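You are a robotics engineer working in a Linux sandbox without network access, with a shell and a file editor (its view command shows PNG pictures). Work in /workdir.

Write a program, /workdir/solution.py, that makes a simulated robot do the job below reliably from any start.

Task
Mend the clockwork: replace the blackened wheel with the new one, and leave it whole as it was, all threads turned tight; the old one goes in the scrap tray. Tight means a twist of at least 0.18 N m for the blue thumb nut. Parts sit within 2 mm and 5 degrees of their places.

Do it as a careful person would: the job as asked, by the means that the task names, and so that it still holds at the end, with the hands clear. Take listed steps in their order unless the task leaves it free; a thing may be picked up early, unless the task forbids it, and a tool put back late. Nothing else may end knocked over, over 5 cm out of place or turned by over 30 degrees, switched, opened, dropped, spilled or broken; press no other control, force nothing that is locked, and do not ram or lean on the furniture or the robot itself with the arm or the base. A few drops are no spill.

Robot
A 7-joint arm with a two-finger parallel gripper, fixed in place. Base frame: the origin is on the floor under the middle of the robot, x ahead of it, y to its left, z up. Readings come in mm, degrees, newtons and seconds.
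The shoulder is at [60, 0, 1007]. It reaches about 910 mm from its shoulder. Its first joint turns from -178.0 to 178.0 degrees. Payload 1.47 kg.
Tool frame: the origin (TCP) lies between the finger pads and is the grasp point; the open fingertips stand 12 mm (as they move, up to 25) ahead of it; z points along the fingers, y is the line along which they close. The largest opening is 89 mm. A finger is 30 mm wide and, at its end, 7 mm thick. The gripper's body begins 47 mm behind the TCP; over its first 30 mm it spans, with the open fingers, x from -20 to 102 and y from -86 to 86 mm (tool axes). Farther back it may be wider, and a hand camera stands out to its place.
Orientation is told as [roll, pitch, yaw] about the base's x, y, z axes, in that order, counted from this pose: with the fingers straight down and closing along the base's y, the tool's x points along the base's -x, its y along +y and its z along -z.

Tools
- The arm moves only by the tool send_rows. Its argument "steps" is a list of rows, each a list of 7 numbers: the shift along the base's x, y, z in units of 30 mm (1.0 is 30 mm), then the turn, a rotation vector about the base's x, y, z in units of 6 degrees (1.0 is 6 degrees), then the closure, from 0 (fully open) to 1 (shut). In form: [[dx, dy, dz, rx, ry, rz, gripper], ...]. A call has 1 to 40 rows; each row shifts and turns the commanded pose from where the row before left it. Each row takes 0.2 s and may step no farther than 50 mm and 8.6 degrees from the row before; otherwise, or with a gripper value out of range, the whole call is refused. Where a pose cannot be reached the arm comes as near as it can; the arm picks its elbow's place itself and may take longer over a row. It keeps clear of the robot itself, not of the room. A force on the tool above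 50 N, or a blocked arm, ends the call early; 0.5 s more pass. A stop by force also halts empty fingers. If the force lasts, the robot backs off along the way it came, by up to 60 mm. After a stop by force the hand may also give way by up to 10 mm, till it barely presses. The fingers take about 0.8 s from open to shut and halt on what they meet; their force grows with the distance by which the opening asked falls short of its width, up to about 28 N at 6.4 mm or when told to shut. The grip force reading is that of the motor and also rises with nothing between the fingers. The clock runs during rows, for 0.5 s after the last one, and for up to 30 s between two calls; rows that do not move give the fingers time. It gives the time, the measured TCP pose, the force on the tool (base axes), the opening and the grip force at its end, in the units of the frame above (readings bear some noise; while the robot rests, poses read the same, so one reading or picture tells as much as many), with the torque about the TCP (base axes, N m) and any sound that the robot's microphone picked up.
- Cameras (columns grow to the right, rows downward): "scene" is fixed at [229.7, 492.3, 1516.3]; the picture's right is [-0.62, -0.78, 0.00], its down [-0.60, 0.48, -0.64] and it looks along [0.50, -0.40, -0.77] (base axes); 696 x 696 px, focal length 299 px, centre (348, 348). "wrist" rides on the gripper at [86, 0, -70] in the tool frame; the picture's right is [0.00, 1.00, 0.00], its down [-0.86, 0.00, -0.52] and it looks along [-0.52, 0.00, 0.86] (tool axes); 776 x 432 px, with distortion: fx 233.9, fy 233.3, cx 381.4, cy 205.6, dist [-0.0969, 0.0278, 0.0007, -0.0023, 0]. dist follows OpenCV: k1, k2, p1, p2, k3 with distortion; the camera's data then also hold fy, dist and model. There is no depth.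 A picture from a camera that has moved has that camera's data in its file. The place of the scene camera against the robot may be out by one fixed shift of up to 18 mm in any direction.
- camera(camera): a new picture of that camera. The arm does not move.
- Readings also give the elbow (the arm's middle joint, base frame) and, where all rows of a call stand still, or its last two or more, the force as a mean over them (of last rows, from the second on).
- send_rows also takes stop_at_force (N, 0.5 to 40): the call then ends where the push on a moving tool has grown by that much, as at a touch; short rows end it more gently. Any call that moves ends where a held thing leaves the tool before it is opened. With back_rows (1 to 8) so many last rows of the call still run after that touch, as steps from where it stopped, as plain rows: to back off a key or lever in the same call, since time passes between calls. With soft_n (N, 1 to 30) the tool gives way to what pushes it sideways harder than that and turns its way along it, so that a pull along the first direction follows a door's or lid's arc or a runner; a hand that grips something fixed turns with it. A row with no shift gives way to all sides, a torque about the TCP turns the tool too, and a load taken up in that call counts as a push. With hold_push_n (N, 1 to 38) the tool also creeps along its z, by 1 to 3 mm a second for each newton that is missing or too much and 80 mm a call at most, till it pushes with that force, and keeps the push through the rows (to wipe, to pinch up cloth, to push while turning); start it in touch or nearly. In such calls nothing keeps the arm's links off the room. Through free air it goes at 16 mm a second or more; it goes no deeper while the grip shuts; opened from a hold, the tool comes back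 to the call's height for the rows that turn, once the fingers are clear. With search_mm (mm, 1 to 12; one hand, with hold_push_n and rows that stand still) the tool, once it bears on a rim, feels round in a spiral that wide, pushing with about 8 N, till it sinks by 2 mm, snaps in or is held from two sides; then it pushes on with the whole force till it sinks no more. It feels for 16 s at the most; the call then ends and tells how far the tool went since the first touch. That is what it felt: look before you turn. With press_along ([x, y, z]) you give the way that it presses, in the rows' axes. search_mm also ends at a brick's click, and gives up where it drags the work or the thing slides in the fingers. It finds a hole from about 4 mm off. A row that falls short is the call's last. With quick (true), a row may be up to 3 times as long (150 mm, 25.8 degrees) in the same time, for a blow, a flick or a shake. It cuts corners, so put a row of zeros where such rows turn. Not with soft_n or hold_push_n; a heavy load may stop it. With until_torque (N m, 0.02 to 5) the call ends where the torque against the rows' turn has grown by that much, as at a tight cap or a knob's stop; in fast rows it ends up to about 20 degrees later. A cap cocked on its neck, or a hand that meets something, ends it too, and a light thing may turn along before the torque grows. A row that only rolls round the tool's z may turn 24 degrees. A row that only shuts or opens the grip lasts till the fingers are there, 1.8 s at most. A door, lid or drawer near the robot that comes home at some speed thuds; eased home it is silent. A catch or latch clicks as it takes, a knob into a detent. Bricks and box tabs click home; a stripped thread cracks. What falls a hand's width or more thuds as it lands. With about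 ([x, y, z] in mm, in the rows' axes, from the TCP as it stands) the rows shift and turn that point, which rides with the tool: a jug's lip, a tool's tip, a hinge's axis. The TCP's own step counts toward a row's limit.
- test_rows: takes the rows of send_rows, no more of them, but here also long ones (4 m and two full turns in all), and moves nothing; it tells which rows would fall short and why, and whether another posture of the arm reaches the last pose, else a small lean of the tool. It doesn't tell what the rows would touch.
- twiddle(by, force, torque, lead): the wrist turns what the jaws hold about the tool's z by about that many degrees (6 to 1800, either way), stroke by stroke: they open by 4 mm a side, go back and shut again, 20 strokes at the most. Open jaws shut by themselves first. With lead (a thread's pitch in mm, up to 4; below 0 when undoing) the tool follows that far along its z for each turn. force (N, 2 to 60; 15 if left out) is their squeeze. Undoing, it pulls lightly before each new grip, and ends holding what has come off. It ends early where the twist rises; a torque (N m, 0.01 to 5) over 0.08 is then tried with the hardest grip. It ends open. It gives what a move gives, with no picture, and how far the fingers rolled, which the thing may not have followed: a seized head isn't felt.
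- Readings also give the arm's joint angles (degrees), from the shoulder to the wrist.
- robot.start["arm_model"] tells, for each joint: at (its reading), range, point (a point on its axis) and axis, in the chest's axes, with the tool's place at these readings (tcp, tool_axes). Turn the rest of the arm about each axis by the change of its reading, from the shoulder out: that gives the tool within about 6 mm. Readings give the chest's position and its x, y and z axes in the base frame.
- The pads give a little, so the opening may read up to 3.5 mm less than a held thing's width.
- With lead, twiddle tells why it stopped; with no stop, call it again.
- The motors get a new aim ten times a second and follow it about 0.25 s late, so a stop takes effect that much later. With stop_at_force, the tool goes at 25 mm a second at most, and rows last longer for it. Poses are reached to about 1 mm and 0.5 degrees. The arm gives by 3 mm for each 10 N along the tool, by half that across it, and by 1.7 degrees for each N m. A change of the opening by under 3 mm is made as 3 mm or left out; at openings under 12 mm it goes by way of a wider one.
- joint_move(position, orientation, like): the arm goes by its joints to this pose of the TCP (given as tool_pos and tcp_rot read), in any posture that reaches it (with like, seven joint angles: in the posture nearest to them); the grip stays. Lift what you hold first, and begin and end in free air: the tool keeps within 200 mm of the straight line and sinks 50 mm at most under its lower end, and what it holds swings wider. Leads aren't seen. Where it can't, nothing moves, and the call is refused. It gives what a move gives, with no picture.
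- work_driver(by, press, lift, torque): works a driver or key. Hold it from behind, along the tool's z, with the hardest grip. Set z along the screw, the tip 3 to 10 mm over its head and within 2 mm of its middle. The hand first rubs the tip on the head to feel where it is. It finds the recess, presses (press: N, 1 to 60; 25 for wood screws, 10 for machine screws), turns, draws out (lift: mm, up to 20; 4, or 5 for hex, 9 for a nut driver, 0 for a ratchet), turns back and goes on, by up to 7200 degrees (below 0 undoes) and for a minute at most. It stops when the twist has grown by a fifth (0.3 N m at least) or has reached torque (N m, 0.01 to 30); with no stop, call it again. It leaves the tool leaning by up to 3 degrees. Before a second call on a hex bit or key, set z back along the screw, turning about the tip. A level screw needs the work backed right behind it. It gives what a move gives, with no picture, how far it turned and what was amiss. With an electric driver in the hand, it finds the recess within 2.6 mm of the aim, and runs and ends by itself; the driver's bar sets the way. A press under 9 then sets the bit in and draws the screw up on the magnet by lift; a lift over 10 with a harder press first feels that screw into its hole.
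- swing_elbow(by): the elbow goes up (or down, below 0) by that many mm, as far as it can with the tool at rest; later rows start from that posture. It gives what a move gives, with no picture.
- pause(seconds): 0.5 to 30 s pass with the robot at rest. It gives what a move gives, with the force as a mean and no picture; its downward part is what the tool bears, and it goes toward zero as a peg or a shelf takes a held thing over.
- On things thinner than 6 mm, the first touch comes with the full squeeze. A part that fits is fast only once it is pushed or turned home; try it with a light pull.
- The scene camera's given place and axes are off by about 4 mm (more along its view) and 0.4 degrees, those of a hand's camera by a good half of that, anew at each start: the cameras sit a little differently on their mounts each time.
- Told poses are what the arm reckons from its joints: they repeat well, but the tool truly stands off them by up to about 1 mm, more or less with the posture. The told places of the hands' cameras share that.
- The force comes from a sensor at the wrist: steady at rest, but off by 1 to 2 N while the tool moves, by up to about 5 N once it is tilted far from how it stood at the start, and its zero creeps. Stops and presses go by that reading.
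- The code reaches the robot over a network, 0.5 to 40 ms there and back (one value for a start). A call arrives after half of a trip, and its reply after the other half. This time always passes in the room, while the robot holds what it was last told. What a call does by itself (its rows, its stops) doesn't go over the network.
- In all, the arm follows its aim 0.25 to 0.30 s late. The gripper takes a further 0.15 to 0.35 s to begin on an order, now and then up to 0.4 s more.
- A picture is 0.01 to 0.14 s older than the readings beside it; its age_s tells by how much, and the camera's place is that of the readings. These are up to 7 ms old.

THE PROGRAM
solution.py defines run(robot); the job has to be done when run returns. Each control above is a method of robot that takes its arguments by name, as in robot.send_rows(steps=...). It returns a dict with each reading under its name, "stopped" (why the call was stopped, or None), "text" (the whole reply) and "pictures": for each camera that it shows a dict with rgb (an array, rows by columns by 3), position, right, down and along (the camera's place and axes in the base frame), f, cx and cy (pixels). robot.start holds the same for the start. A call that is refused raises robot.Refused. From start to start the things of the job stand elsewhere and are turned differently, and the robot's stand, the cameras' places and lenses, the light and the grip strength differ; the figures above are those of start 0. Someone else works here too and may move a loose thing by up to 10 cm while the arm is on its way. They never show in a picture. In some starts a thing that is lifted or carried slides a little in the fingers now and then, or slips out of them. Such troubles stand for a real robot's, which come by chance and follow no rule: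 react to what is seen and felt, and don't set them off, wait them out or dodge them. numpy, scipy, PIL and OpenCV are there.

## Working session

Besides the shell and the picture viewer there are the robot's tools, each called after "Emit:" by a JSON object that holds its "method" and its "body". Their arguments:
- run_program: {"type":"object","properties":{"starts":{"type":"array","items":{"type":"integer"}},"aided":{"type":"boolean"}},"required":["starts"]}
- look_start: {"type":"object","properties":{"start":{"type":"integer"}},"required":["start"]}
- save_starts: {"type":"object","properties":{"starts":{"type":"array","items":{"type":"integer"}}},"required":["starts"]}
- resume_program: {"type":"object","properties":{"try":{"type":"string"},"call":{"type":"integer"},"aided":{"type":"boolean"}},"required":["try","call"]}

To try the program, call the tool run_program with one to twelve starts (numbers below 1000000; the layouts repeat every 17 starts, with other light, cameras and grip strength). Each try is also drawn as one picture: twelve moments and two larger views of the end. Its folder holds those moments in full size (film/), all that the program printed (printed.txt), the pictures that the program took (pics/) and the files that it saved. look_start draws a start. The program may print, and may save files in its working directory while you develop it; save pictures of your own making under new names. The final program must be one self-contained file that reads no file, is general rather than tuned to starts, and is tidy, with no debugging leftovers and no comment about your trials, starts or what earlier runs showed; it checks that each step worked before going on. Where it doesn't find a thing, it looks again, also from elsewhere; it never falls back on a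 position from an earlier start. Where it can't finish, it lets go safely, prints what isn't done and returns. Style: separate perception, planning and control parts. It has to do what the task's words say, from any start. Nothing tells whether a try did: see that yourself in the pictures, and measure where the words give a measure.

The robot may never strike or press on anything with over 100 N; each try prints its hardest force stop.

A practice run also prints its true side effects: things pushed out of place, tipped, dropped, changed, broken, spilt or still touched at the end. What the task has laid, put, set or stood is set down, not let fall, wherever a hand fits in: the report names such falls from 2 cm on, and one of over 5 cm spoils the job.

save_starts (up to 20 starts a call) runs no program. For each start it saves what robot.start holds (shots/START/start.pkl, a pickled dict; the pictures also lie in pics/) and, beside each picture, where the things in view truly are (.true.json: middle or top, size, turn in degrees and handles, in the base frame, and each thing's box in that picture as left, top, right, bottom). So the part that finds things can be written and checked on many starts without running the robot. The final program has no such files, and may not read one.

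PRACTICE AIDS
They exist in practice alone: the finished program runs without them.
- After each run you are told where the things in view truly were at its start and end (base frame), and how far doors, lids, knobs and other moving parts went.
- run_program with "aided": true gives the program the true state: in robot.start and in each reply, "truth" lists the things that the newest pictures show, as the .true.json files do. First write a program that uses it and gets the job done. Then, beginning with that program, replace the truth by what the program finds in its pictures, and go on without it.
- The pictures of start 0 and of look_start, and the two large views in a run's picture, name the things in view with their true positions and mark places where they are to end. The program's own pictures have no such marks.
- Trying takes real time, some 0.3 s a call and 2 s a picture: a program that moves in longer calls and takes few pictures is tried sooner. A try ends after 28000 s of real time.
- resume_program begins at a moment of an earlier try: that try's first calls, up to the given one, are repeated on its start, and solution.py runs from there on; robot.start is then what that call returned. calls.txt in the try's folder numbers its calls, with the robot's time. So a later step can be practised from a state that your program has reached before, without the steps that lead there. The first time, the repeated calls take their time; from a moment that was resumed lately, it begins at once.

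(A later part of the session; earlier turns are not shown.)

```bash
cd /workdir; cat dev/src/d_vision.py dev/src/e_search.py
```

```text
# ======================================================================================
# Perception
# ======================================================================================

class View:
    """A wrist picture, with the camera's data and the hand's state when it was taken.

    `mount` is the correction to the camera's told place: a shift and a turn in its own axes.
    The array is shared by all views, so that a calibration serves the older ones too.
    """

    def __init__(self, picture, tool, opening, mount):
        self.rgb, self.tool, self.mount = picture["rgb"], tool, mount
        self.hand = hand_shape(opening)
        axes = np.stack([picture[key] for key in ("right", "down", "along")], 1)
        self.told = pose_of(picture["position"], Rotation.from_matrix(axes).as_matrix())
        self.focal = np.array([picture["f"], picture.get("fy", picture["f"])])
        self.middle = np.array([picture["cx"], picture["cy"]])
        self.distortion = [float(k) for k in picture.get("dist", [0] * 5)]
        self.fields = {}

    def camera(self, extra=np.zeros(6)):
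        mount = self.mount + extra
        return self.told @ pose_of(mount[:3], turn(mount[3:]))

    @property
    def eye(self):
        return self.camera()[:3, 3]

    def pixels(self, points, extra=np.zeros(6)):
        """Where points of the base frame appear; those behind the camera land far outside."""
        back = inverse(self.camera(extra)).astype(points.dtype)
        x, y, depth = np.moveaxis(apply(back, points), -1, 0)
        x, y = x / np.maximum(depth, 1), y / np.maximum(depth, 1)
        square = np.minimum(x * x + y * y, 6)
        k1, k2, p1, p2, k3 = self.distortion
        scale = 1 + square * (k1 + square * (k2 + square * k3))
        bent = np.stack([x * scale + 2 * p1 * x * y + p2 * (square + 2 * x * x),
                         y * scale + 2 * p2 * x * y + p1 * (square + 2 * y * y)], -1)
        return np.where(depth[..., None] > 1, bent * self.focal + self.middle, -1e3).astype(np.float32)

    def sees(self, points):
        """Which points are in the picture and not behind the hand."""
        pixels, back = self.pixels(points), inverse(self.tool)
        inside = np.all((pixels > 4) & (pixels < np.array(self.rgb.shape[1::-1]) - 5), axis=1)
        return inside & ~hidden(self.hand, apply(back, points), apply(back, self.eye))

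    @cached_property
    def clear(self):
        """The pixels that the hand leaves free."""
        mask = np.ones(self.rgb.shape[:2], np.uint8)
        for box in self.hand:
            corners = box.corners()
            corners[:, 2] = np.maximum(corners[:, 2], -62)
            shadow = cv2.convexHull(self.pixels(apply(self.tool, corners)).astype(np.int32))
            cv2.fillConvexPoly(mask, shadow, 0)
        return cv2.erode(mask, np.ones((5, 5), np.uint8))

    def gradients(self, blur):
        image = cv2.GaussianBlur(self.rgb.astype(np.float32), (0, 0), blur)
        return [cv2.Sobel(image, cv2.CV_32F, *order, scale=1 / 8) for order in ((1, 0), (0, 1))]

    @cached_property
    def slopes(self):
        """The three colours' gradients along the columns and along the rows."""
        return self.gradients(0.7)

    def grain(self, spread):
        """The direction of edges as a doubled angle, its length near 1 on any clear edge."""
        if spread not in self.fields:
            across, down = self.gradients(1.0)
            xx, yy, xy = (np.sum(a * b, 2) for a, b in ((across, across), (down, down), (across, down)))
            light = cv2.GaussianBlur(self.rgb.max(2).astype(np.float32), (0, 0), 3)
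            floor = (1.5 + light / 50) ** 2
            field = np.dstack([xx - yy, 2 * xy]) / (xx + yy + floor)[..., None]
            self.fields[spread] = cv2.GaussianBlur(field * self.clear[..., None], (0, 0), spread)
        return self.fields[spread]

    def edges(self, solids, pose, others=(), detail=ALL, whole=False):
        """The visible edge points of a thing, their pixels and their normals in the picture.

        `others` are (solids, pose) that may hide it; `whole` keeps what the hand or the border cuts off.
        """
        points, tangents = outline(solids, pose, self.eye, detail)
        keep = np.full(len(points), True) if whole else self.sees(points)
        for other_solids, other_pose in others:
            back = inverse(other_pose)
            keep &= ~hidden(other_solids, apply(back, points), apply(back, self.eye))
        points, tangents = points[keep], tangents[keep]
        pixels = self.pixels(points)
        along = self.pixels(points + tangents) - pixels
        along /= np.linalg.norm(along, axis=1, keepdims=True) + 1e-9
        return points, pixels, np.stack([-along[:, 1], along[:, 0]], 1)


def sample(image, pixels):
    """Image values at pixels that are given as rows x columns x 2."""
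    return cv2.remap(image, np.ascontiguousarray(pixels, np.float32), None, cv2.INTER_LINEAR)


def edge_offsets(view, pixels, normals, reach):
    """How far along its normal the best edge lies from each pixel, and how clear that edge is."""
    steps = np.arange(-reach - 0.5, reach + 0.75, 0.5)
    line = pixels[:, None] + steps[None, :, None] * normals[:, None]
    along = normals[:, None, ::-1] * [1, -1]
    across, down = view.slopes
    slope = sum(sample(across, line + side * along) * normals[:, None, :1]
                + sample(down, line + side * along) * normals[:, None, 1:]
                for side in (-2, -1, 0, 1, 2)) / 5
    strength = np.linalg.norm(slope, axis=2)
    before, here, after = strength[:, :-2], strength[:, 1:-1], strength[:, 2:]
    merit = np.where((here >= before) & (here > after), here, 0) * np.exp(-(steps[1:-1] / reach) ** 2)
    best = np.arange(len(pixels)), merit.argmax(1)
    bend = np.minimum(before[best] - 2 * here[best] + after[best], -1e-6)
    offsets = steps[1:-1][best[1]] + 0.25 * np.clip((before[best] - after[best]) / bend, -1, 1)
    return offsets, (merit[best] > 0) * here[best] ** 2 / (here[best] ** 2 + 16)


def nudged(pose, change):
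    """A pose shifted and turned along its own axes."""
    return pose @ pose_of(change[:3], turn(change[3:]))


def fit(solids, pose, views, freedom, reaches, frame=None, others=(), detail=ALL, mount_freedom=(0,) * 6):
    """Moves a thing's pose until its edges lie on those of the pictures.

    `freedom` is the spread allowed along and about the axes of `frame`, by default the thing's own;
    0 holds it fast. With `mount_freedom` the camera's mount is corrected as well.
    """
    spread = np.concatenate([freedom, mount_freedom])
    free = np.flatnonzero(spread)
    frame = pose if frame is None else frame
    within, change = inverse(frame) @ pose, np.zeros(6)
    for reach in reaches:
        slopes, misses, weights = [], [], []
        for view in views:
            points, pixels, normals = view.edges(solids, pose, others, detail)
            if len(points) < 5:
                continue
            local = apply(inverse(nudged(frame, change)), points)
            moves = [view.pixels(apply(nudged(frame, change + step[:6]), local), step[6:]) - pixels
                     for step in 0.2 * np.eye(12)[free]]
            offsets, clarity = edge_offsets(view, pixels, normals, reach)
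            slopes.append(np.stack([np.sum(move * normals, 1) / 0.2 for move in moves], 1))
            misses.append(offsets)
            weights.append(clarity)
        if not slopes:
            break
        slopes, misses, weights = (np.concatenate(part) for part in (slopes, misses, weights))
        so_far = np.concatenate([change, views[0].mount])[free]
        stiffness, step = np.diag(spread[free] ** -2.0), np.zeros(len(free))
        for _ in range(6):
            trust = weights / (1 + ((misses - slopes @ step) / (0.3 * reach)) ** 2) ** 2
            step = np.linalg.solve(slopes.T @ (trust[:, None] * slopes) + stiffness,
                                   slopes.T @ (trust * misses) - stiffness @ so_far)
        update = np.zeros(12)
        update[free] = step
        change += update[:6]
        views[0].mount += update[6:]
        pose = nudged(frame, change) @ within
    return pose


def ballot(normals):
    """Normals as doubled angles, weighted so that no one direction of edge outvotes the others."""
    doubled = np.stack([normals[:, 0] ** 2 - normals[:, 1] ** 2, 2 * normals[:, 0] * normals[:, 1]], 1)
    crowding = np.mean(np.exp(3 * (doubled @ doubled.T - 1)), 1)
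    weights = 1 / np.maximum(crowding, 0.15)
    return doubled * (weights / weights.mean())[:, None]


def match(solids, pose, views, others=(), blur=0.6):
    """How well the pictures bear out a pose: near 0 for chance, near 1 if all edges are there."""
    votes = [np.zeros(10)]
    for view in views:
        points, pixels, normals = view.edges(solids, pose, others)
        if len(points):
            votes.append(np.sum(sample(view.grain(blur), pixels[None])[0] * ballot(normals), 1))
    return float(np.concatenate(votes).mean())


def resting_poses(thing, levels=(0,), upright_only=False):
    """The ways in which a thing may lie at these heights over the bench, above the base's origin."""
    poses = []
    for (tilt, lift), level in product(thing.rests[:1 if upright_only else None], levels):
        period = 360 if tilt else thing.period * (thing.period > 90)
        for yaw in np.arange(0, max(period, 1), 20 if thing.radius < 40 else 6):
            poses.append(pose_of((0, 0, BENCH + level + lift), turn(yaw * UP) @ turn((0, tilt, 0))))
    return poses


def scan(solids, poses, views, centre, radius, step, count):
    """The best few placings of the poses on a grid round a centre, by their sketched edges."""
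    tiles = int(np.ceil(2 * radius / (32 * step)))
    side = 2 * radius / tiles
    ticks = np.arange(step / 2, side, step) - side / 2
    shifts = np.array([(x, y, 0) for x in ticks for y in ticks], np.float32)
    found = []
    for column, row in product(np.arange(tiles) - (tiles - 1) / 2, repeat=2):
        middle = np.array([centre[0] + column * side, centre[1] + row * side, 0])
        placed = [shifted(pose, middle) for pose in poses]
        ground = shifts + placed[0][:3, 3]
        cover, scores = np.zeros(len(shifts)), np.zeros((len(poses), len(shifts)))
        for view in views:
            seen = view.sees(ground) if radius > 20 else True
            if not np.any(seen):
                continue
            cover += seen
            depth = np.linalg.norm(ground.mean(0) - view.eye)
            field = view.grain(max(0.6, round(0.8 * step * view.focal[0] / depth) / 2))
            for score, pose in zip(scores, placed):
                points, _, normals = view.edges(solids, pose, detail=OUTLINE, whole=True)
                pick = np.linspace(0, len(points) - 1, min(len(points), 60)).astype(int)
                pixels = view.pixels(shifts[:, None] + points[pick].astype(np.float32))
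                score += seen * np.einsum("ijk,jk->i", sample(field, pixels), ballot(normals[pick])) / len(pick)
        scores /= cover + 0.3
        for index in np.argsort(-scores.max(0))[:20 * count]:
            best = scores[:, index].argmax()
            found.append((scores[best, index], shifted(placed[best], shifts[index])))
    chosen = []
    for score, pose in sorted(found, key=lambda item: -item[0]):
        if score > 0 and all(np.linalg.norm(pose[:2, 3] - other[:2, 3]) > 2.5 * step for other in chosen):
            chosen.append(pose)
            if len(chosen) == count:
                break
    return chosen


def refine(thing, pose, views, freedom, frame=None, others=()):
    """Fits a thing from a rough pose and gives the score and the pose.

    `freedom` is the spread along x, y and z and about x and y of `frame`, by default the thing's middle.
    """
    is_wheel, spin = 0 < thing.period < 90, 5 * (thing.period > 0)
    frame = nudged(pose, [0, 0, thing.height / 2, 0, 0, 0]) if frame is None else frame
    if is_wheel:
        rough = fit(thing.solids, pose, views, [*freedom, 0], (5, 4, 3), frame, others, OUTLINE)
        pose = max((nudged(rough, [0, 0, 0, 0, 0, angle]) for angle in range(0, thing.period, 8)),
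                   key=lambda spun: match(thing.solids, spun, views, others, blur=1.5))
    else:
        pose = fit(thing.solids, pose, views, [*freedom, spin], (5, 4, 3), frame, others)
    pose = fit(thing.solids, pose, views, [*freedom, spin], (3, 2, 2), frame, others)
    return match(thing.solids, pose, views, others), pose


def hsv(rgb):
    return cv2.cvtColor(np.float32(rgb), cv2.COLOR_RGB2HSV)


def colour_at(view, points):
    """The median hue, saturation and value of a picture at the points that it shows, or None."""
    points = points[view.sees(points)]
    if len(points) < 5:
        return None
    return hsv(np.median(sample(view.rgb, view.pixels(points)[None]), 1, keepdims=True))[0, 0]


def keep_large(mask, area):
    """The connected patches of a mask that have at least so many cells."""
    _, labels, stats, _ = cv2.connectedComponentsWithStats(mask.astype(np.uint8), connectivity=4)
    return (stats[:, cv2.CC_STAT_AREA] >= area)[labels] & (labels > 0)


class BenchMap:
    """A top view that tells the bare bench from low clutter and from what may be tall."""

    CELL, HALF = 4.0, 1000.0
    CLUTTER_HEIGHT, TALL_HEIGHT = 50.0, 300.0

    def __init__(self, views, clock):
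        ticks = np.arange(-self.HALF, self.HALF, self.CELL)
        self.points = np.dstack([*np.meshgrid(ticks, ticks), np.full((len(ticks),) * 2, BENCH)])
        ring = circle(*apply(clock.pose, [0, 30, 0]), 150)[0]
        colours = [colour_at(view, ring) for view in views]
        wood = np.median([colour for colour in colours if colour is not None], 0)
        votes, voters = np.sum([self.vote(view, wood) for view in views], 0)
        self.bare = keep_large((votes > 0) & (votes >= 0.5 * voters), 1500)

    def vote(self, view, wood):
        """The cells that a view shows as bare wood, and those that it can judge; glare is not judged."""
        hue, saturation, value = cv2.split(hsv(cv2.GaussianBlur(view.rgb, (0, 0), 1.0)))
        slope = np.sqrt(sum(np.sum(part ** 2, 2) for part in view.gradients(1.0)))
        smooth = slope < 3 + value / 45
        like_wood = smooth & (np.abs(wrapped(hue - wood[0])) < 10) & (saturation > 0.7 * wood[1])
        glare = smooth & ~like_wood & (value > wood[2])
        pixels = view.pixels(self.points)
        steep = np.linalg.norm((self.points - view.eye)[..., :2], axis=2) < 1.7 * (view.eye[2] - BENCH)
        judged = steep & (sample(view.clear & ~glare, pixels) > 0)
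        shown = (judged & (sample(like_wood.astype(np.uint8), pixels) > 0)).astype(np.uint8)
        return keep_large(cv2.morphologyEx(shown, cv2.MORPH_OPEN, self.disc(8)), 500), judged

    def disc(self, radius):
        size = 2 * int(round(radius / self.CELL)) + 1
        return cv2.getStructuringElement(cv2.MORPH_ELLIPSE, (size, size))
```

```bash
cd /workdir; cat dev/src/f_plan.py dev/src/g_control.py
```

```text
# ======================================================================================
# Planning
# ======================================================================================

SHOULDER = np.array([60.0, 0.0, 1007.0])
WRIST_BEHIND_TCP = 247.0
REACH = 712.0
STROKE = 144.0
LOOK_HEIGHT = BENCH + 125
LEAN_LIMITS = (-60.0, 28.0)


def tool_pose(position, yaw, lean=0.0):
    """The fingers point down; a lean above 0 lowers the camera's side of the hand."""
    return pose_of(position, turn(yaw * UP) @ turn((0, -lean, 0)) @ FINGERS_DOWN)


def bearing(position):
    return heading(position - SHOULDER)


def attitude(tool):
    """A tool pose's lean, and its yaw counted so that the last joint's dead zone is never crossed."""
    yaw, ahead = heading(tool[:, 1]) - 90, bearing(tool[:3, 3])
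    lean = np.degrees(np.arctan2(tool[:3, 2] @ direction(yaw), -tool[2, 2]))
    return ahead - (ahead - yaw - 4) % 360 - 4, lean


def overreach(tool):
    """By how much a pose lies beyond the arm's easy reach."""
    return max(0.0, np.linalg.norm(apply(tool, [0, 0, -WRIST_BEHIND_TCP]) - SHOULDER) - REACH)


def within_reach(tool):
    """The pose, drawn towards the robot as far as the reach asks."""
    while overreach(tool) > 0:
        tool = shifted(tool, -5 * direction(bearing(tool[:3, 3])))
    return tool


def awkwardness(tool):
    """A cost that keeps the camera on the robot's left, and the last joint off its limits."""
    behind = bearing(tool[:3, 3]) - attitude(tool)[0]
    return 0.02 * abs(behind - 70) + 0.1 * max(0, behind - 165) + 1000 * (not 8 <= behind <= 340)


def path(start, goal, step, turn_step=8.0):
    """Poses along a straight line, the hand turning evenly on the way."""
    first, last = (np.array([*pose[:3, 3], *attitude(pose)]) for pose in (start, goal))
    span = last - first
    count = int(np.ceil(max(np.linalg.norm(span[:3]) / step, np.linalg.norm(span[3:]) / turn_step, 1)))
    return [tool_pose(state[:3], *state[3:]) for state in np.linspace(first, last, count + 1)[1:]]


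def stroke_yaws(position):
    """The yaws between which the wrist turns a nut, clockwise end first."""
    return bearing(position) - 15 - STROKE, bearing(position) - 15


def views_round(centre, yaw):
    """Tool poses that show a spot from the front and from both sides."""
    back, side = direction(yaw), direction(yaw + 90)
    return [within_reach(tool_pose([*(centre + offset)[:2], LOOK_HEIGHT], yaw))
            for offset in (70 * back - 90 * side, -20 * back, 70 * back + 90 * side)]


def calibration_views(clock):
    """Tool poses over the clockwork that differ widely in yaw."""
    over = [*clock.pose[:2, 3], LOOK_HEIGHT]
    return [within_reach(tool_pose(over, bearing(over) - behind)) for behind in (150, 85, 20)]


def survey_views(bearings):
    """High tool poses, with the camera looking steeply down on the bench."""
    return [tool_pose([*(SHOULDER + 540 * direction(angle))[:2], BENCH + 290], angle - 180, -15) for angle in bearings]


def grasp(part, pose, yaw, lean=0.0):
    """The tool pose that takes a part by its neck.

    Where the part stands aslant to the fingers, a corner of the pads goes to the foot of the neck.
    """
    tool = tool_pose((0, 0, 0), yaw, lean)
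    slant = pose[:3, 2] @ tool[:3, 0]
    from_corner = min(PAD_HALF_WIDTH, 0.35 * (part.height - part.neck) / max(abs(slant), 1e-6))
    on_tips = [-np.sign(slant) * (PAD_HALF_WIDTH - from_corner), 0, fingertips(part.width)]
    return shifted(tool, apply(pose, [0, 0, part.neck + from_corner * abs(slant)]) - apply(tool, on_tips))


def slant_of(held):
    """By how much a held part's axis leans from the fingers' line towards the camera."""
    return np.degrees(np.arctan2(held[0, 2], -held[2, 2]))


def placing(held, position, yaw):
    """The tool pose that holds a part upright with its origin at a position."""
    slant = slant_of(held)
    tool = tool_pose((0, 0, 0), yaw, -slant if abs(slant) > 1 else 0.0)
    return shifted(tool, position - apply(tool, held[:3, 3]))


def upright_hold(part):
    """The pose in the tool frame of a part that was taken squarely."""
    return inverse(grasp(part, np.eye(4), 0))


class Planner:
    """Chooses grasps, places and ways that keep the hand clear of all that the scene holds."""

    def __init__(self, scene):
        self.scene, self.bench = scene, scene.bench
        self.spots = {}
        self.tall = self.bench.grown(self.bench.fixed >= self.bench.TALL, 8) * self.bench.TALL

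    def heights(self, *but):
        drawn = self.bench.draw([(thing, thing.pose) for thing in self.scene.things(*but)])
        return cv2.dilate(np.maximum(drawn, self.bench.fixed), self.bench.disc(4))

    def clash(self, tool, opening, heights):
        """How deep the hand would be in the obstacles of a height grid."""
        points = apply(tool, hand_points(round(opening)))
        return np.maximum(self.bench.read(heights, points) + BENCH - points[:, 2], 0).sum() / 20

    def cost(self, tool, opening, heights=None):
        low = 0 if heights is None else self.clash(tool, opening, heights)
        return low + 5 * self.clash(tool, opening, self.tall) + 20 * overreach(tool) + awkwardness(tool)

    def yaws(self, part, pose):
        return heading(pose[:, 0]) + np.arange(0, 360, 180 if part is self.scene.bridge else 15)

    def grasps(self, part):
        """Tool poses that take a loose part, the best first."""
        heights, tilt = self.heights(part), tilt_of(part.pose)
        if tilt < 4:
            options = [(0, grasp(part, part.pose, yaw)) for yaw in self.yaws(part, part.pose)]
        else:
            options = []
            along = heading(part.pose[:, 0 if part is self.scene.bridge else 2])
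            for yaw in (along, along + 180):
                slope = np.degrees(np.arctan2(-part.pose[:3, 2] @ direction(yaw), part.pose[2, 2]))
                for lean in (slope, *np.arange(LEAN_LIMITS[0], LEAN_LIMITS[1] + 1, 4)):
                    if all(LEAN_LIMITS[0] <= angle <= LEAN_LIMITS[1] for angle in (lean, lean - slope)):
                        options.append((0.3 * abs(slope - lean), grasp(part, part.pose, yaw, lean)))
        options.sort(key=lambda item: item[0] + self.cost(item[1], part.opening, heights))
        return [tool for _, tool in options]

    def yaw_at_seat(self, part):
        """The yaw for working at a part's seat: along the row of pins, or as near to that as may be."""
        seat = self.scene.seat_of(part)
        if part in self.scene.nuts:
            return stroke_yaws(seat[:3, 3])[1]
        along = heading(seat[:, 0])
        return min(self.yaws(part, seat), key=lambda yaw: self.cost(grasp(part, seat, yaw), part.opening)
                   + 0.3 * abs(wrapped(yaw - along, 180)))

    def look_round(self, centre):
        """Three tool poses that show a spot from different sides."""
        options = [views_round(centre, bearing(centre) - behind) for behind in range(30, 170, 20)]
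        return min(options, key=lambda tools: sum(self.cost(tool, FULLY_OPEN) for tool in tools))

    def route(self, start, goal, opening):
        """Waypoints to a goal at its height: straight, or turning before, after or nearer the robot."""
        turned_first = tool_pose(start[:3, 3], *attitude(goal))
        turned_last = tool_pose(goal[:3, 3], *attitude(start))
        inward = [shifted(pose, -120 * direction(bearing(pose[:3, 3]))) for pose in (start, goal)]

        def cost(stops):
            poses = [pose for a, b in zip([start] + stops, stops) for pose in path(a, b, 25, 15)]
            worst = max(self.clash(pose, opening, self.tall) for pose in poses)
            return 5 * worst + len(stops) + 1000 * any(awkwardness(pose) > 500 for pose in stops[:-1])

        return min(([goal], [turned_first, goal], [turned_last, goal], [*inward, goal]), key=cost)

    def set_down(self, part, held, spot, heights):
        """The cost and the tool pose for setting a held part down on a spot."""
        tools = [placing(held, spot[:3, 3], yaw) for yaw in self.yaws(part, spot)]
        return min(((self.cost(tool, part.opening, heights), tool) for tool in tools), key=lambda item: item[0])

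    def reserve(self, part, held):
        """Picks and keeps a bare spot for a part: roomy, well in from the edge, near the clockwork."""
        bench, heights = self.bench, self.heights(part)
        heights = np.maximum(heights, bench.draw([item for item in self.spots.items() if item[0] is not part]))
        free = (heights == 0) & (bench.inland > 10)
        room = cv2.distanceTransform(free.astype(np.uint8), cv2.DIST_L2, 5) * bench.CELL
        places = bench.points[::2, ::2][room[::2, ::2] > 24]
        radius = np.linalg.norm((places - SHOULDER)[:, :2], axis=1)
        places = places[(radius > 330) & (radius < 680)]
        options = []
        for yaw in range(0, 180, 10) if part is self.scene.bridge else [0]:
            length, need = (76, 22) if part is self.scene.bridge else (0, max(part.radius + 12, 32))
            spine = places[:, None] + np.linspace(-length, length, 9)[:, None] * direction(yaw)
            spare, inland = bench.read(room, spine).min(1) - need, bench.read(bench.inland, spine).min(1)
            cost = (np.linalg.norm(places - self.scene.clock.pose[:3, 3], axis=1) / 10 + 10 * np.maximum(-spare, 0)
                    + np.maximum(16 - spare, 0) + 0.5 * np.maximum(90 - inland, 0))
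            options += [(cost[index], flat_pose(*places[index], yaw)) for index in np.argsort(cost)[:300:4]]
        options = sorted(options, key=lambda item: item[0])[:80]
        self.spots[part] = min(options, key=lambda item: item[0] + 3 * self.set_down(part, held, item[1], heights)[0])[1]

    def block(self, spot, radius):
        """Marks a spot that turned out not to be bare."""
        near = np.linalg.norm(self.bench.points - spot[:3, 3], axis=2) < radius
        self.bench.fixed[near] = np.maximum(self.bench.fixed[near], self.bench.CLUTTER)

    def hindrance(self, clock_pose, margin):
        """How badly reach and tall things hinder the turning of the nuts, with the clockwork at a pose."""
        total = 0.0
        for nut in self.scene.nuts:
            seat = clock_pose @ pose_of(nut.seat)
            tools = [grasp(nut, seat, yaw) for yaw in np.linspace(*stroke_yaws(seat[:3, 3]), 9)]
            total += max(self.clash(tool, nut.opening + 2 * margin, self.tall) for tool in tools)
            total += overreach(shifted(tools[0], 25 * UP + margin * direction(bearing(seat[:3, 3]))))
        return total

    def working_place(self):
        """Where the clockwork should stand for the work: where it is, or the least slide away."""
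        clock, bench = self.scene.clock, self.bench
        if self.hindrance(clock.pose, 0) == 0:
            return clock.pose
        mounted = [part for part in self.scene.parts if part.mounted]
        blocked = bench.grown(self.heights(clock, *mounted) > 0, 4) | (bench.inland < 0)
        plate = clock.solids[0]
        footprint = np.array(list(product(*map(np.linspace, plate.low, plate.high, (20, 15, 1)))))
        standing = bench.read(blocked, apply(clock.pose, footprint)).sum()

        def slid(move, share=1.0):
            return shifted(nudged(clock.pose, [0, 0, 0, 0, 0, share * move[2]]), [share * move[0], share * move[1], 0])

        def effort(move):
            bumps = max(bench.read(blocked, apply(slid(move, share), footprint)).sum() for share in (0.3, 0.6, 1))
            return np.hypot(*move[:2]) + 1.5 * abs(move[2]) + 25 * max(bumps - standing, 0)

        moves = sorted((effort(move), move) for move in product(range(-96, 97, 8), range(-96, 97, 8), (-12, 0, 12)))
        best = (np.inf, None)
        for cost, move in moves:
            if cost >= best[0]:
                break
            best = min(best, (cost + 10 * self.hindrance(slid(move), 10), move))
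        return slid(best[1])


# ======================================================================================
# Control
# ======================================================================================

class Setback(Exception):
    """A step did not work; it may be tried again."""


class Unfinished(Exception):
    """The job cannot be carried further."""


class Arm:
    """The robot's controls in terms of poses; it notices when a held part is gone."""

    def __init__(self, robot):
        self.robot, self.mount = robot, np.zeros(6)
        self.closure, self.load, self.held = 0.0, None, None
        self.note(robot.start)

    def note(self, reading):
        self.reading, self.opening = reading, reading["opening"]
        rotation = Rotation.from_euler("xyz", reading["tcp_rot"], degrees=True).as_matrix()
        self.pose = pose_of(reading["tool_pos"], rotation @ FINGERS_DOWN)
        if self.load:
            self.load.pose = self.pose @ self.held
            if self.opening < self.load.width - 4:
                part, self.load = self.load, None
                raise Setback(f"the {part.name} slipped out of the fingers")
        return reading["stopped"]

    def row(self, shift=(0, 0, 0), rotation=(0, 0, 0), closure=None):
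        closure = self.closure if closure is None else closure
        return [float(value) for value in (*np.divide(shift, 30), *np.divide(rotation, 6), closure)]

    def rows(self, poses, share=1.0):
        turns = (Rotation.from_matrix(b[:3, :3] @ a[:3, :3].T).as_rotvec(degrees=True)
                 for a, b in zip([self.pose] + poses, poses))
        shifts = np.diff([pose[:3, 3] for pose in [self.pose] + poses], axis=0)
        return [self.row(share * shift, share * rotation) for shift, rotation in zip(shifts, turns)]

    def send(self, rows, **options):
        """Runs rows and gives the reason if they were stopped."""
        for first in range(0, len(rows), 40):
            stopped = self.note(self.robot.send_rows(steps=rows[first:first + 40], **options))
            if stopped:
                return stopped
        return None

    def move(self, goal, step=40.0):
        stopped = self.send(self.rows(path(self.pose, goal, step)))
        if np.linalg.norm(self.pose[:3, 3] - goal[:3, 3]) > 6:
            raise Setback(f"a move fell short: {stopped}")

    def feel(self, goal, force, step=1.5):
        """Moves gently until the push has grown by a force; tells whether it did."""
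        return bool(self.send(self.rows(path(self.pose, goal, step, step)), stop_at_force=force))

    def settle(self, goal, tolerance=0.4):
        """Takes out what a move has left of the way to a goal."""
        for _ in range(5):
            miss = inverse(goal) @ self.pose
            askew = Rotation.from_matrix(miss[:3, :3]).magnitude()
            if np.hypot(*miss[:2, 3]) < tolerance and abs(miss[2, 3]) < 0.8 and np.degrees(askew) < 0.35:
                break
            self.send(self.rows([goal], 0.8))

    def jump(self, goal):
        """Goes through free air by the joints, into a posture with the elbow up."""
        ahead, (yaw, _) = bearing(goal[:3, 3]), attitude(goal)
        angles = Rotation.from_matrix(goal[:3, :3] @ FINGERS_DOWN).as_euler("xyz", degrees=True)
        self.note(self.robot.joint_move(position=goal[:3, 3].tolist(), orientation=angles.tolist(),
                                        like=[float(ahead), 20, 0, 80, 0, 80, float(ahead - yaw - 180)]))

    def can_reach(self, goals):
        poses = [pose for a, b in zip([self.pose] + goals, goals) for pose in path(a, b, 60, 20)]
        return not self.robot.test_rows(steps=self.rows(poses)[:40])["stopped"]

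    def open(self, width):
        self.closure, self.load = 1 - width / FULLY_OPEN, None
        if abs(self.opening - width) > 2:
            self.send([self.row()])

    def shut(self, part):
        """Shuts the fingers, and checks that they hold something as wide as the part."""
        self.closure = 1.0
        self.send([self.row()])
        if abs(self.opening - part.width) > 2.5:
            self.open(part.opening)
            raise Setback(f"the fingers missed the {part.name}")

    def hold(self, part, pose):
        """From now on the part, at this pose, rides with the tool."""
        self.load, self.held, part.pose = part, inverse(self.pose) @ pose, pose

    def wait(self, seconds):
        self.note(self.robot.pause(seconds=seconds))

    def look(self):
        picture = self.robot.camera(camera="wrist")["pictures"]["wrist"]
        return View(picture, self.pose, self.opening, self.mount)
```

```bash
cd /workdir; cat dev/rec.py dev/x1.py dev/m_core.py
```

```text
# ---- DEV recorder (not part of the final program) ----
import pickle as _pk, time as _tm
_LOG = open('log.txt', 'w', buffering=1)
def log(*a): print(*a, file=_LOG)
class _Rec:
    def __init__(s, robot): s.r = robot; s.start = robot.start; s.Refused = robot.Refused; s.n = 0; s.k = 0; s.last = robot.start
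    def __getattr__(s, name):
        def f(**kw):
            import sys
            st = []; fr = sys._getframe(1)
            while fr and len(st) < 4:
                if fr.f_code.co_name not in ('send', 'f', '<listcomp>', '<genexpr>', 'wrap'): st.append(fr.f_code.co_name)
                fr = fr.f_back
            who = '<'.join(st)
            s.k += 1
            r = getattr(s.r, name)(**kw)
            if name == 'camera':
                d = dict(r); d['tag'] = who; d['pose'] = s.last['tool_pos'], s.last['tcp_rot'], s.last['opening']; d['mount'] = _MOUNT[0].copy() if _MOUNT else None
                _pk.dump(d, open('v%03d.pkl' % s.n, 'wb')); log('#%d' % s.k, 'SNAP', s.n, who); s.n += 1
            elif 'tool_pos' in r and name != 'test_rows':
                s.last = r
                log('#%d' % s.k, who, 't', r['time'], r['tool_pos'], r['tcp_rot'], 'F', r.get('mean force', r['force']), 'T', r['ft_torque'], 'op', r['opening'], r['finger_force'], 'j7', r['joint angles'][6], (r['stopped'] or '')[:110], r.get('sound', ''))
                if 'search_mm' in kw or name == 'twiddle': log('    TEXT', r['text'][:500].replace('\n', ' | '))
            else: log('#%d' % s.k, name, who, {k: v for k, v in r.items() if k not in ('truth', 'pictures')})
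            return r
        return f
_MOUNT = []
_init = Arm.__init__
def _ini(self, robot): _init(self, robot); _MOUNT[:] = [self.mount]
Arm.__init__ = _ini
def _fmt(x):
    if isinstance(x, np.ndarray) and x.shape == (4, 4): return '%s y%.1f t%.1f' % (x[:3, 3].round(1), heading(x[:, 0]), tilt_of(x))
    if isinstance(x, (list, tuple)): return '(' + ', '.join(_fmt(y) for y in x[:6]) + ')'
    if isinstance(x, float): return '%.2f' % x
    return str(getattr(x, 'name', x))
def _trace(name):
    fn = globals()[name]
    def wrap(*a, **k):
        t = _tm.process_time(); r = fn(*a, **k)
        extra = ' HELD ' + _fmt(inverse(a[1].tool) @ r[1]) + ' slant %.1f' % slant_of(inverse(a[1].tool) @ r[1]) if name == 'in_hand' else ''
        log('   ', name, [x.name for x in a if isinstance(x, Thing)], _fmt(r), extra, '%.1fs' % (_tm.process_time() - t)); return r
    globals()[name] = wrap
for _n in ('search', 'calibrate', 'track_clock', 'on_its_pin', 'in_hand', 'confirm'):
    if _n in globals(): _trace(_n)
_print = print
def print(*a, **k):
    _print(*a, **k)
    if 'file' not in k: _print('PRINT', *a, file=_LOG)
_run = run
def run(robot):
    _run(_Rec(robot))
def run(robot):
    arm=Arm(robot); scene=Scene()
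    S=survey_views((8,28,48)); arm.jump(S[0]); V=[]
    for t in S: arm.move(t); V.append(arm.look())
    whole=clockwork(True)
    sc,p=search(whole,V,np.array([560,200]),330,count=3)[0]
    scene.put_clock(p); C=[]
    for t in calibration_views(scene.clock):
        if not C: arm.move(shifted(t,100*UP))
        arm.move(t); C.append(arm.look())
    sc,p=calibrate(p,C); scene.put_clock(p); log('mount',arm.mount.round(2))
    scene.tray.pose=search(scene.tray,V,np.array([450,300]),330)[0][1]
    scene.new.pose=search(scene.new,V+C,np.array([520,200]),250,levels=(0,8),upright_only=True)[0][1]
    _pk.dump(dict(mount=arm.mount,clock=scene.clock.pose,tray=scene.tray.pose,new=scene.new.pose),open('state.pkl','wb'))
    log(robot.test_rows(steps=[[0,0,1,0,0,0,0]]*2)); log(robot.test_rows(steps=[[3,0,0,0,0,0,0]]*3)); log(robot.test_rows(steps=[[0,0,0,0,0,3,0]]*3))
    n=scene.nuts[0]; seat=scene.seat_of(n); y0,y1=stroke_yaws(seat[:3,3])
    g=grasp(n,seat,y1-60); arm.open(n.opening); arm.move(shifted(g,25*UP)); v=arm.look(); scene.put_clock(track_clock(scene,[v])[1]); on_its_pin(scene,n,[v])
    g=grasp(n,scene.seat_of(n),y1-60); arm.feel(g,5,4); arm.settle(g); arm.shut(n)
    def tz(k=4):
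        o=[]
        for i in range(k): arm.send([arm.row()]); o.append(arm.reading['ft_torque'][2])
        return o
    def yaw():
        t=[t for t in arm.reading.get('truth',[]) if 'nut' in t['name']]
        return min(t,key=lambda t:np.linalg.norm(np.array(t['centre'])-arm.pose[:3,3]))['yaw'] if t else None
    log('EXP start',yaw())
    for i in range(10):
        arm.send([arm.row(rotation=(0,0,1.5))]*2); log('EXP undo',round(attitude(arm.pose)[0]-(y1-60),1),arm.reading['ft_torque'][2],yaw())
    mode=int(abs(robot.start['tool_pos'][0])*10)%3
    if mode==0:
        for i in range(26):
            arm.send([arm.row(rotation=(0,0,-1.5))]*2); a=arm.reading['ft_torque'][2]; log('EXP do',round(attitude(arm.pose)[0]-(y1-60),1),a,tz(2),yaw(),arm.reading.get('sound',''))
    elif mode==1:
        for q in (0.1,0.2,0.1,0.1):
            st=arm.send([arm.row(rotation=(0,0,-1.5))]*30,until_torque=q); a=arm.reading['ft_torque'][2]; log('EXP until',q,round(attitude(arm.pose)[0]-(y1-60),1),a,tz(3),yaw(),st,arm.reading.get('sound',''))
    else:
        arm.note(robot.twiddle(by=90,torque=0.25,lead=1.0)); log('EXP twiddle',yaw(),arm.reading['stopped'])
    arm.open(n.opening); arm.move(shifted(arm.pose,30*UP)); v=arm.look(); on_its_pin(scene,n,[v]); track_clock(scene,[v])
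import pickle,glob,sys,time,json,os
for _f in ('a_head','b_solids','c_things','d_vision','e_search','f_plan'):
    if os.path.exists(f'/workdir/dev/src/{_f}.py'): exec(compile(open(f'/workdir/dev/src/{_f}.py').read(),_f,'exec'))
def tool_pose(pos,rpy): return pose_of(pos,Rotation.from_euler('xyz',rpy,degrees=True).as_matrix()@FINGERS_DOWN)
def loadv(f,mount):
    v=pickle.load(open(f,'rb')); w=View(v['pictures']['wrist'],tool_pose(*v['pose'][:2]),v['pose'][2],mount); w.truth=v.get('truth',[]); w.tag=v.get('tag',''); w.name=f.split('runs/')[-1].replace('_start','/s').replace('.pkl',''); w.opening=v['pose'][2]; return w
def tr(v,name): return [t for t in v.truth if name in t['name']]
def overlay(v,items,centre=None,half=60,sc=4,label=None):
    im=cv2.resize(v.rgb[:,:,::-1],None,fx=sc,fy=sc,interpolation=cv2.INTER_CUBIC)
    for k,(solids,pose) in enumerate(items):
        P,px,n=v.edges(solids,pose)
        for p in px: cv2.circle(im,tuple(np.round((p+0.5)*sc-0.5).astype(int).tolist()),1,[(0,255,0),(255,0,255),(255,255,0)][k%3],-1)
    if centre is not None:
        c=v.pixels(np.array([centre],float))[0] if len(centre)==3 else np.array(centre)
        im=cv2.getRectSubPix(im,(2*half*sc,2*half*sc),(float(round(c[0]*sc))-0.5,float(round(c[1]*sc))-0.5))
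    cv2.putText(im,label or (v.name+' '+v.tag),(4,14),0,0.45,(0,255,0),1)
    return im
def ortho(v,pose,xr,yr,z,res):
    X,Y=np.meshgrid(np.arange(xr[0],xr[1],res)+res/2,np.arange(yr[1],yr[0],-res)-res/2)
    P=apply(pose,np.dstack([X,Y,np.full(X.shape,float(z))]))
    return cv2.remap(v.rgb[:,:,::-1].copy(),v.pixels(P),None,cv2.INTER_CUBIC)
def mont(ims,cols,out='/workdir/dev/m0.png'):
    ims=list(ims)
    while len(ims)%cols: ims.append(np.zeros_like(ims[0]))
    cv2.imwrite(out,np.vstack([np.hstack(ims[i:i+cols]) for i in range(0,len(ims),cols)]))
def clock_truth(v):
    t=tr(v,'clockwork plate')[0]; c=np.array(t['centre'],float); c[:2]-=30*direction(t['yaw']+90)[:2]
    return flat_pose(c[0],c[1],780,t['yaw'])
def parts(): return dict(new=wheel('new',25.6,8.2,5.0,None),black=wheel('black',25.6,8.2,5.0,None),copper=wheel('copper',23.3,14.2,4.65,None),silver=wheel('silver',20.5,20.3,3.85,None),nut=nut('nut'),bridge=bridge())
MM=pickle.load(open('/workdir/dev/mounts.pkl','rb')) if os.path.exists('/workdir/dev/mounts.pkl') else {}
```

```bash
cd /workdir; cat dev/t9.py dev/t10.py dev/t11.py dev/t12.py; ls runs; ls runs/010_start8 | head -80; cat runs/010_start8/solution.py | tail -150
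```

```text
exec(open('/workdir/dev/m_core.py').read())
MM=pickle.load(open('/workdir/dev/mounts.pkl','rb'))
ims=[]
F=flat_pose(560,200,0,-45)
for s in (0,2,3,6,9,13):
    V=[loadv(f'/workdir/runs/009_start{s}/v00{i}.pkl',MM[f'009_{s}']) for i in range(6)]
    clock=clockwork(); clock.pose=clock_truth(V[0])
    t=time.time(); M=BenchMap(V,clock); print(time.time()-t)
    o=ortho(V[1],F,(-480,480),(-260,340),780,1.5)
    X,Y=np.meshgrid(np.arange(-480,480,1.5),np.arange(340,-260,-1.5)); P=apply(F,np.dstack([X,Y,0*X]))
    b=cv2.remap(M.bare.astype(np.uint8)*255,((P[...,:2]+1000)/4).astype(np.float32),None,cv2.INTER_NEAREST)
    o[b>0]=o[b>0]//2+np.array([0,100,0],np.uint8)
    ims.append(o)
mont(ims,3)
exec(open('/workdir/dev/m_core.py').read())
P=parts(); ims=[]
for run,idx,name in (('009_9',(6,7,8),'new'),('009_2',(6,7,8),'new'),('009_6',(6,7,8),'new'),('010_0',(44,),'silver'),('010_0',(29,30,44,45),'silver'),('010_4',(48,),'silver'),('009_9',(0,1),'new'),('009_2',(0,1),'new')):
    a,s=run.split('_'); V=[loadv(f'/workdir/runs/{a}_start{s}/v{i:03d}.pkl',MM[run]) for i in idx]
    t=[x for v in V for x in tr(v,name)][0]; th=P[name]; t0=time.time()
    C=scan(th.solids,resting_poses(th,(0,5,10)),V,np.array(t['centre'][:2])+[30,-40],120,3,6); t1=time.time()
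    R=[refine(th,p,V,4,4,8) for p in C]
    print(run,name,t['centre'],t['tilt'],[(round(sc,2),int(np.linalg.norm(apply(p,[0,0,15])-t['centre'])),int(tilt_of(p))) for sc,p in R],round(t1-t0,1),round(time.time()-t1,1))
    p=max(R,key=lambda r:r[0])[1]; print('    ',apply(p,[0,0,15]).round(1),tilt_of(p).round(1))
    ims.append(overlay(V[-1],[(th.solids,p)],apply(p,[0,0,15]),50,4))
mont(ims,4)
exec(open('/workdir/dev/m_core.py').read())
P=parts(); ims=[]
names={'nut':'thumb nut','bridge':'bridge','silver':'silver','copper':'copper','black':'blackened','new':'new wheel'}
for s in (0,4,6,8):
  for f in sorted(glob.glob(f'/workdir/runs/010_start{s}/v*.pkl')):
    v=loadv(f,MM[f'010_{s}']); w=v.tag.split()
    if len(w)<2 or w[1] not in('hover','carried') or v.opening<8: continue
    th=P[w[0]]; t=min(tr(v,names[w[0]]),key=lambda t:np.linalg.norm(np.array(t['centre'])-v.tool[:3,3]))
    depth={'nut':27,'bridge':25}.get(w[0],46)
    nom=v.tool@pose_of((0,0,depth),FINGERS_DOWN)
    R=[refine(th,nudged(nom,[0,0,-d,0,0,0]),[v],2,3,4) for d in (-3,0,3,6)]
    sc,p=max(R,key=lambda r:r[0]); tl=apply(pose_of(rotation=v.tool[:3,:3].T),p[:3,2])
    q=pose_of(p[:3,3],nom[:3,:3]) ; q=shifted(q,apply(p,[0,0,th.height*.6])-apply(q,[0,0,th.height*.6]))
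    sc2,q=refine(th,q,[v],2,3,0)
    c=apply(q,[0,0,th.height/2])
    print(v.name,v.tag.ljust(15),[round(r[0],2) for r in R],'tilt',np.degrees(tl[:2]).round(1),'held',apply(inverse(v.tool),q[:3,3]).round(1),round(sc2,2),'err',(c-t['centre']).round(1),t['tilt'])
    if s in(4,6) and (w[1]=='hover' or w[0] in('nut','bridge','black')): ims.append(overlay(v,[(th.solids,q)],apply(q,[0,0,th.height/2]),50,4))
mont(ims[:12],4)
exec(open('/workdir/dev/m_core.py').read())
P=parts(); ims=[]
names={'silver':'silver','copper':'copper','black':'blackened','new':'new wheel'}
E=[]
for s in (0,4,6,8):
  for f in sorted(glob.glob(f'/workdir/runs/010_start{s}/v*.pkl')):
    v=loadv(f,MM[f'010_{s}']); w=v.tag.split()
    if len(w)<2 or w[1] not in('hover','carried','lifted') or v.opening<8 or w[0] not in names: continue
    th=P[w[0]]; t=min(tr(v,names[w[0]]),key=lambda t:np.linalg.norm(np.array(t['centre'])-v.tool[:3,3]))
    nom=v.tool@pose_of((0,0,46),FINGERS_DOWN); fr=nudged(nom,[0,0,20,0,0,0])
    sc,p=max([refine(th,nudged(nom,[0,0,-d,0,0,0]),[v],[.3,2,3,0,0],fr) for d in (-3,0,3,6)],key=lambda r:r[0])
    out=[p]
    for sx in (0.7,3):
        out.append(fit(th.solids,p,[v],[sx,2,3,0,0,5],(2,2,1.5,1.5),fr,detail=SHARP))
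    true=apply(inverse(v.tool),np.array(t['centre'])+[-.8,-.3,-15])
    H=[apply(inverse(v.tool),q[:3,3]) for q in out]; E.append([h-true for h in H])
    if w[1]!='lifted': print(v.name,v.tag.ljust(15),round(sc,2),*[h.round(1) for h in H],'true',true.round(1))
E=np.array(E); print(E.mean(0).round(2),E.std(0).round(2))
002_start0
003_start9
004_start0
005_start0
006_start2
007_start0
008_start0
009_start0
009_start13
009_start2
009_start3
009_start6
009_start9
010_start0
010_start4
010_start6
010_start8
011_start1
011_start12
011_start13
011_start15
011_start16
011_start2
011_start3
011_start5
011_start9
calls.txt
film
film.png
log.txt
pics
printed.txt
solution.py
v000.pkl
v001.pkl
v002.pkl
v003.pkl
v004.pkl
v005.pkl
v006.pkl
v007.pkl
v008.pkl
v009.pkl
v010.pkl
v011.pkl
v012.pkl
v013.pkl
v014.pkl
v015.pkl
v016.pkl
v017.pkl
v018.pkl
v019.pkl
v020.pkl
v021.pkl
v022.pkl
v023.pkl
v024.pkl
v025.pkl
v026.pkl
v027.pkl
v028.pkl
v029.pkl
v030.pkl
v031.pkl
v032.pkl
v033.pkl
v034.pkl
v035.pkl
v036.pkl
v037.pkl
v038.pkl
v039.pkl
v040.pkl
v041.pkl
v042.pkl
v043.pkl
v044.pkl
v045.pkl
v046.pkl
v047.pkl
v048.pkl
v049.pkl
v050.pkl
v051.pkl
v052.pkl
v053.pkl
v054.pkl
v055.pkl
v056.pkl
v057.pkl
v058.pkl
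v059.pkl
v060.pkl
v061.pkl
v062.pkl
v063.pkl
v064.pkl
v065.pkl
v066.pkl
v067.pkl
v068.pkl
v069.pkl
v070.pkl
v071.pkl
v072.pkl
import numpy as np, pickle, json
from scipy.spatial.transform import Rotation as Rot
R0=np.diag([-1.,1.,-1.])
def rot_of(rpy): return Rot.from_euler('xyz',rpy,degrees=True).as_matrix()@R0
def rpy_of(R): return Rot.from_matrix(R@R0.T).as_euler('xyz',degrees=True)
def down(yaw): return rot_of([0,0,yaw])
LOG=open('log.txt','w',buffering=1)
def log(*a): print(*a,file=LOG)
class Stop(Exception): pass
class Arm:
    def __init__(s,robot):
        s.r=robot; s.last=robot.start; s.g=max(0.0,1-s.last['opening']/88.7) if s.last['finger_force']<5 else 1.0; s.n=0
        s.sync()
    def sync(s):
        s.p=np.array(s.last['tool_pos'],float); s.R=rot_of(s.last['tcp_rot'])
    def call(s,name,tag='',**kw):
        r=s.last=getattr(s.r,name)(**kw); s.sync()
        log(tag or name,'t',r['time'],r['tool_pos'],r['tcp_rot'],'F',r.get('mean force',r['force']),'T',r['ft_torque'],'op',r['opening'],r['finger_force'],(r['stopped'] or '')[:150],r.get('sound',''))
        extra=[k for k in r if k not in ('stopped','text','time','tool_pos','tcp_rot','force','mean force','ft_torque','opening','finger_force','joint angles','elbow','chest position','chest axes','truth','pictures',"joints allow a turn about the tool's z of")]
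        if extra: log('   extra',{k:r[k] for k in extra})
        return r
    def rows(s,rows,tag='rows',**kw):
        return s.call('send_rows',tag,steps=[[float(x) for x in r] for r in rows],**kw)
    def go(s,p,R=None,step=45,astep=8,rest=0,must=True,**kw):
        p=np.array(p,float); R=s.R if R is None else R
        d=p-s.p; rv=Rot.from_matrix(R@s.R.T).as_rotvec(degrees=True)
        n=int(max(1,np.ceil(np.linalg.norm(d)/step),np.ceil(np.linalg.norm(rv)/astep)))
        r=s.rows([[*(d/n/30),*(rv/n/6),s.g]]*n+[[0]*6+[s.g]]*rest,'go%s'%p.round(1),**kw)
        if must and (r['stopped'] or np.linalg.norm(s.p-p)>5): raise Stop('go')
        return r
    def fine(s,p,R,tol=0.35,n=4):
        for i in range(n):
            d=p-s.p; rv=Rot.from_matrix(R@s.R.T).as_rotvec(degrees=True)
            if np.linalg.norm(d[:2])<tol and abs(d[2])<1 and np.linalg.norm(rv)<0.3: break
            s.rows([[*(d*0.8/30),*(rv*0.8/6),s.g]],'fine')
    def grip(s,mm):
        s.g=float(np.clip(1-mm/88.7,0,1))
        return s.rows([[0.]*6+[s.g]],'grip%g'%mm)
    def snap(s,tag='',name=None):
        r=dict(s.r.camera(camera='wrist')); r['tag']=tag; r['pose']=s.last['tool_pos'],s.last['tcp_rot'],s.last['opening']
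        pickle.dump(r,open('v%03d.pkl'%s.n,'wb')); log('snap',s.n,tag); s.n+=1
        for t in r.get('truth',[]):
            if name and name in t['name']: log('   TRUTH',t['name'],t['centre'],t['yaw'],t['tilt'],t['foot_top_z'])
        return r
def V(xy,z): return np.array([xy[0],xy[1],z],float)
def unscrew(a,xy):
    az=np.degrees(np.arctan2(xy[1],xy[0]-60)); y0=az-159
    a.grip(35); a.go(V(xy,905),down(az-87)); 
    a.go(V(xy,872),down(az-87),step=10,stop_at_force=6); a.fine(V(xy,872),down(az-87)); a.snap('around nut')
    a.rows([[0,0,0,0,0,-4,a.g]]*3)
    og=a.g
    a.rows([[0]*6+[1]]); a.rows([[0,0,0,0,0,0.5,1]]*2,'break'); a.rows([[0,0,0,0,0,1,1]]*3+[[0,0,0,0,0,4,1]]*5,'break2')
    stroke=[[0]*6+[og]]+[[0,0,0,0,0,-4,og]]*6+[[0]*6+[1]]+[[0,0,0.4/6/30,0,0,4,1]]*6
    for k in range(10):
        a.rows(stroke*2,'strokes')
        if k>=6:
            z=a.p[2]
            r=a.rows([[0,0,3/30,0,0,0,1]]*3,'pull',stop_at_force=5)
            if a.p[2]>z+7: a.g=1; return a.p.copy(),a.R.copy()
    raise Stop('nut')
def put(a,xy,yaw,z,opening,tag):
    a.go(V(xy,max(a.p[2],900)),down(yaw))
    a.go(V(xy,z+10),down(yaw),rest=1); a.snap(tag+' carried')
    a.go(V(xy,z-8),step=1.5,stop_at_force=2.5,must=False)
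    at=a.p.copy(),a.R.copy()
    a.grip(opening)
    a.go(V(xy,z+35),rest=1); a.snap(tag+' left',tag[:3])
    a.go(V(xy,905))
    return at
def take(a,xy,yaw,z,opening,tag,lift=25):
    a.grip(opening)
    a.go(V(xy,905),down(yaw))
    a.go(V(xy,z+22),down(yaw),rest=1); a.snap(tag+' near')
    a.go(V(xy,z),step=5,stop_at_force=4); a.fine(V(xy,z),down(yaw))
    a.grip(0); a.snap(tag+' gripped')
    at=a.p.copy(),a.R.copy()
    a.go(a.p+[0,0,lift],step=4,stop_at_force=12); a.snap(tag+' lifted',tag[:3])
    a.go(V(xy,905))
    return at
def fit(a,at,hover,tag,opening=None,extra=3):
    p,R=at
    a.go(V(p,905),R); a.go(p+[0,0,hover+4],R); a.go(p+[0,0,hover],R); a.fine(p+[0,0,hover],R); a.snap(tag+' hover')
    a.go(p-[0,0,extra],R,step=1.5,stop_at_force=3,must=False)
    if a.p[2]>p[2]+1.5:
        a.snap(tag+' stuck',tag[:3])
        r=a.rows([[0]*6+[1]]*10,'search',hold_push_n=8,search_mm=3); log(r['text'])
        if a.p[2]>p[2]+1.5: a.go(V(a.p,p[2]-extra),step=1.5,stop_at_force=6,must=False)
    a.snap(tag+' in',tag[:3])
    if a.p[2]>p[2]+2.5: raise Stop('fit '+tag)
    if opening:
        a.grip(opening); a.go(V(a.p,905))
def screw(a,xy):
    az=np.degrees(np.arctan2(xy[1],xy[0]-60)); og=1-35/88.7
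    for k in range(22):
        r=a.rows([[0,0,-0.4/6/30,0,0,-4,1]]*6,'turn',until_torque=0.08)
        if r['stopped']: break
        a.rows([[0]*6+[og]]+[[0,0,0,0,0,4,og]]*6+[[0]*6+[1]],'back')
        if k in (0,3,12): a.snap('screwing','nut')
    for k in range(10):
        r=a.rows([[0,0,0,0,0,-0.5,1]]+[[0]*6+[1]]*2,'tighten')
        if abs(r['ft_torque'][2])>0.24: break
    a.grip(35); a.go(V(a.p,905)); a.snap('tight','nut')
def job(a,robot):
    T=robot.start['truth']
    b=[t for t in T if t['name']=='brass bridge'][0]; Y=b['yaw']
    c=np.mean([t['centre'][:2] for t in T if t['name'].split()[0] in('brass','copper','blue')],0)
    ax=np.array([np.cos(np.radians(Y)),np.sin(np.radians(Y))])
    tr=np.array([t for t in T if t['name']=='clock scrap'][0]['top'][:2])
    nw=np.array([t for t in T if t['name']=='new wheel'][0]['centre'][:2])
    B=lambda u,v: tr+np.array([u+v,v-u])/2**.5
    if Y==-51: spots=[B(200,-20),B(200,-80),B(330,-85),B(80,100),B(10,100)]
    elif Y==-38: spots=[B(200,50),B(200,110),B(50,100),B(40,-85),B(-30,-85)]
    else: spots=[B(200,-70),B(190,100),B(50,100),B(40,-85),B(-30,-85)]
    a.call('joint_move',position=[560,150,1050],orientation=[0,0,-80],like=[15,20,0,80,0,80,-90])
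    nuts=[]
    for s,spot in zip((-72,72),spots):
        off=unscrew(a,c+s*ax); a.go(a.p+[0,0,10],step=4,stop_at_force=6); a.snap('nut lifted','nut')
        nuts.append((off,put(a,spot,-45,806,36,'nut')))
    br=take(a,c,Y,862,30,'bridge',22); brp=put(a,spots[2],-45,805,30,'bridge')
    a.grip(88.7)
    for y in (-20,-85,-140):
        a.go(V(c,900),down(y),astep=23,rest=1) if y!=-20 else a.go(V(c,900),down(y),rest=1); a.snap('open clock')
    a.go(V(c,905),down(Y))
    si=take(a,c+32*ax,Y,852,24,'silver',32); sip=put(a,spots[3],-45,826,24,'silver')
    co=take(a,c,Y,852,24,'copper',42); cop=put(a,spots[4],-45,826,24,'copper')
    bl=take(a,c-32*ax,Y,852,24,'black',42); put(a,tr,-45,830,24,'black')
    a.grip(88.7)
    for y in (-20,-85,-140):
        a.go(V(c,890),down(y),rest=1); a.snap('bare')
    a.go(V(c,905),down(Y))
    take(a,nw,-45,826,24,'new',10); fit(a,bl,41,'new',24)
    take(a,cop[0],-45,cop[0][2],24,'copper',10); fit(a,co,41,'copper',24)
    take(a,sip[0],-45,sip[0][2],24,'silver',10); fit(a,si,41,'silver',24)
    take(a,brp[0],-45,brp[0][2],30,'bridge',10); fit(a,br,21,'bridge',30)
    for (off,park),s in zip(nuts,(-72,72)):
        take(a,park[0],-45,park[0][2],36,'nut',10)
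        fit(a,(V(off[0],park[0][2]+71.5),off[1]),7,'nut')
        screw(a,off[0])
def run(robot):
    a=Arm(robot)
    try: job(a,robot)
    except Stop as e: print('STOP',e); a.snap('stop')
```

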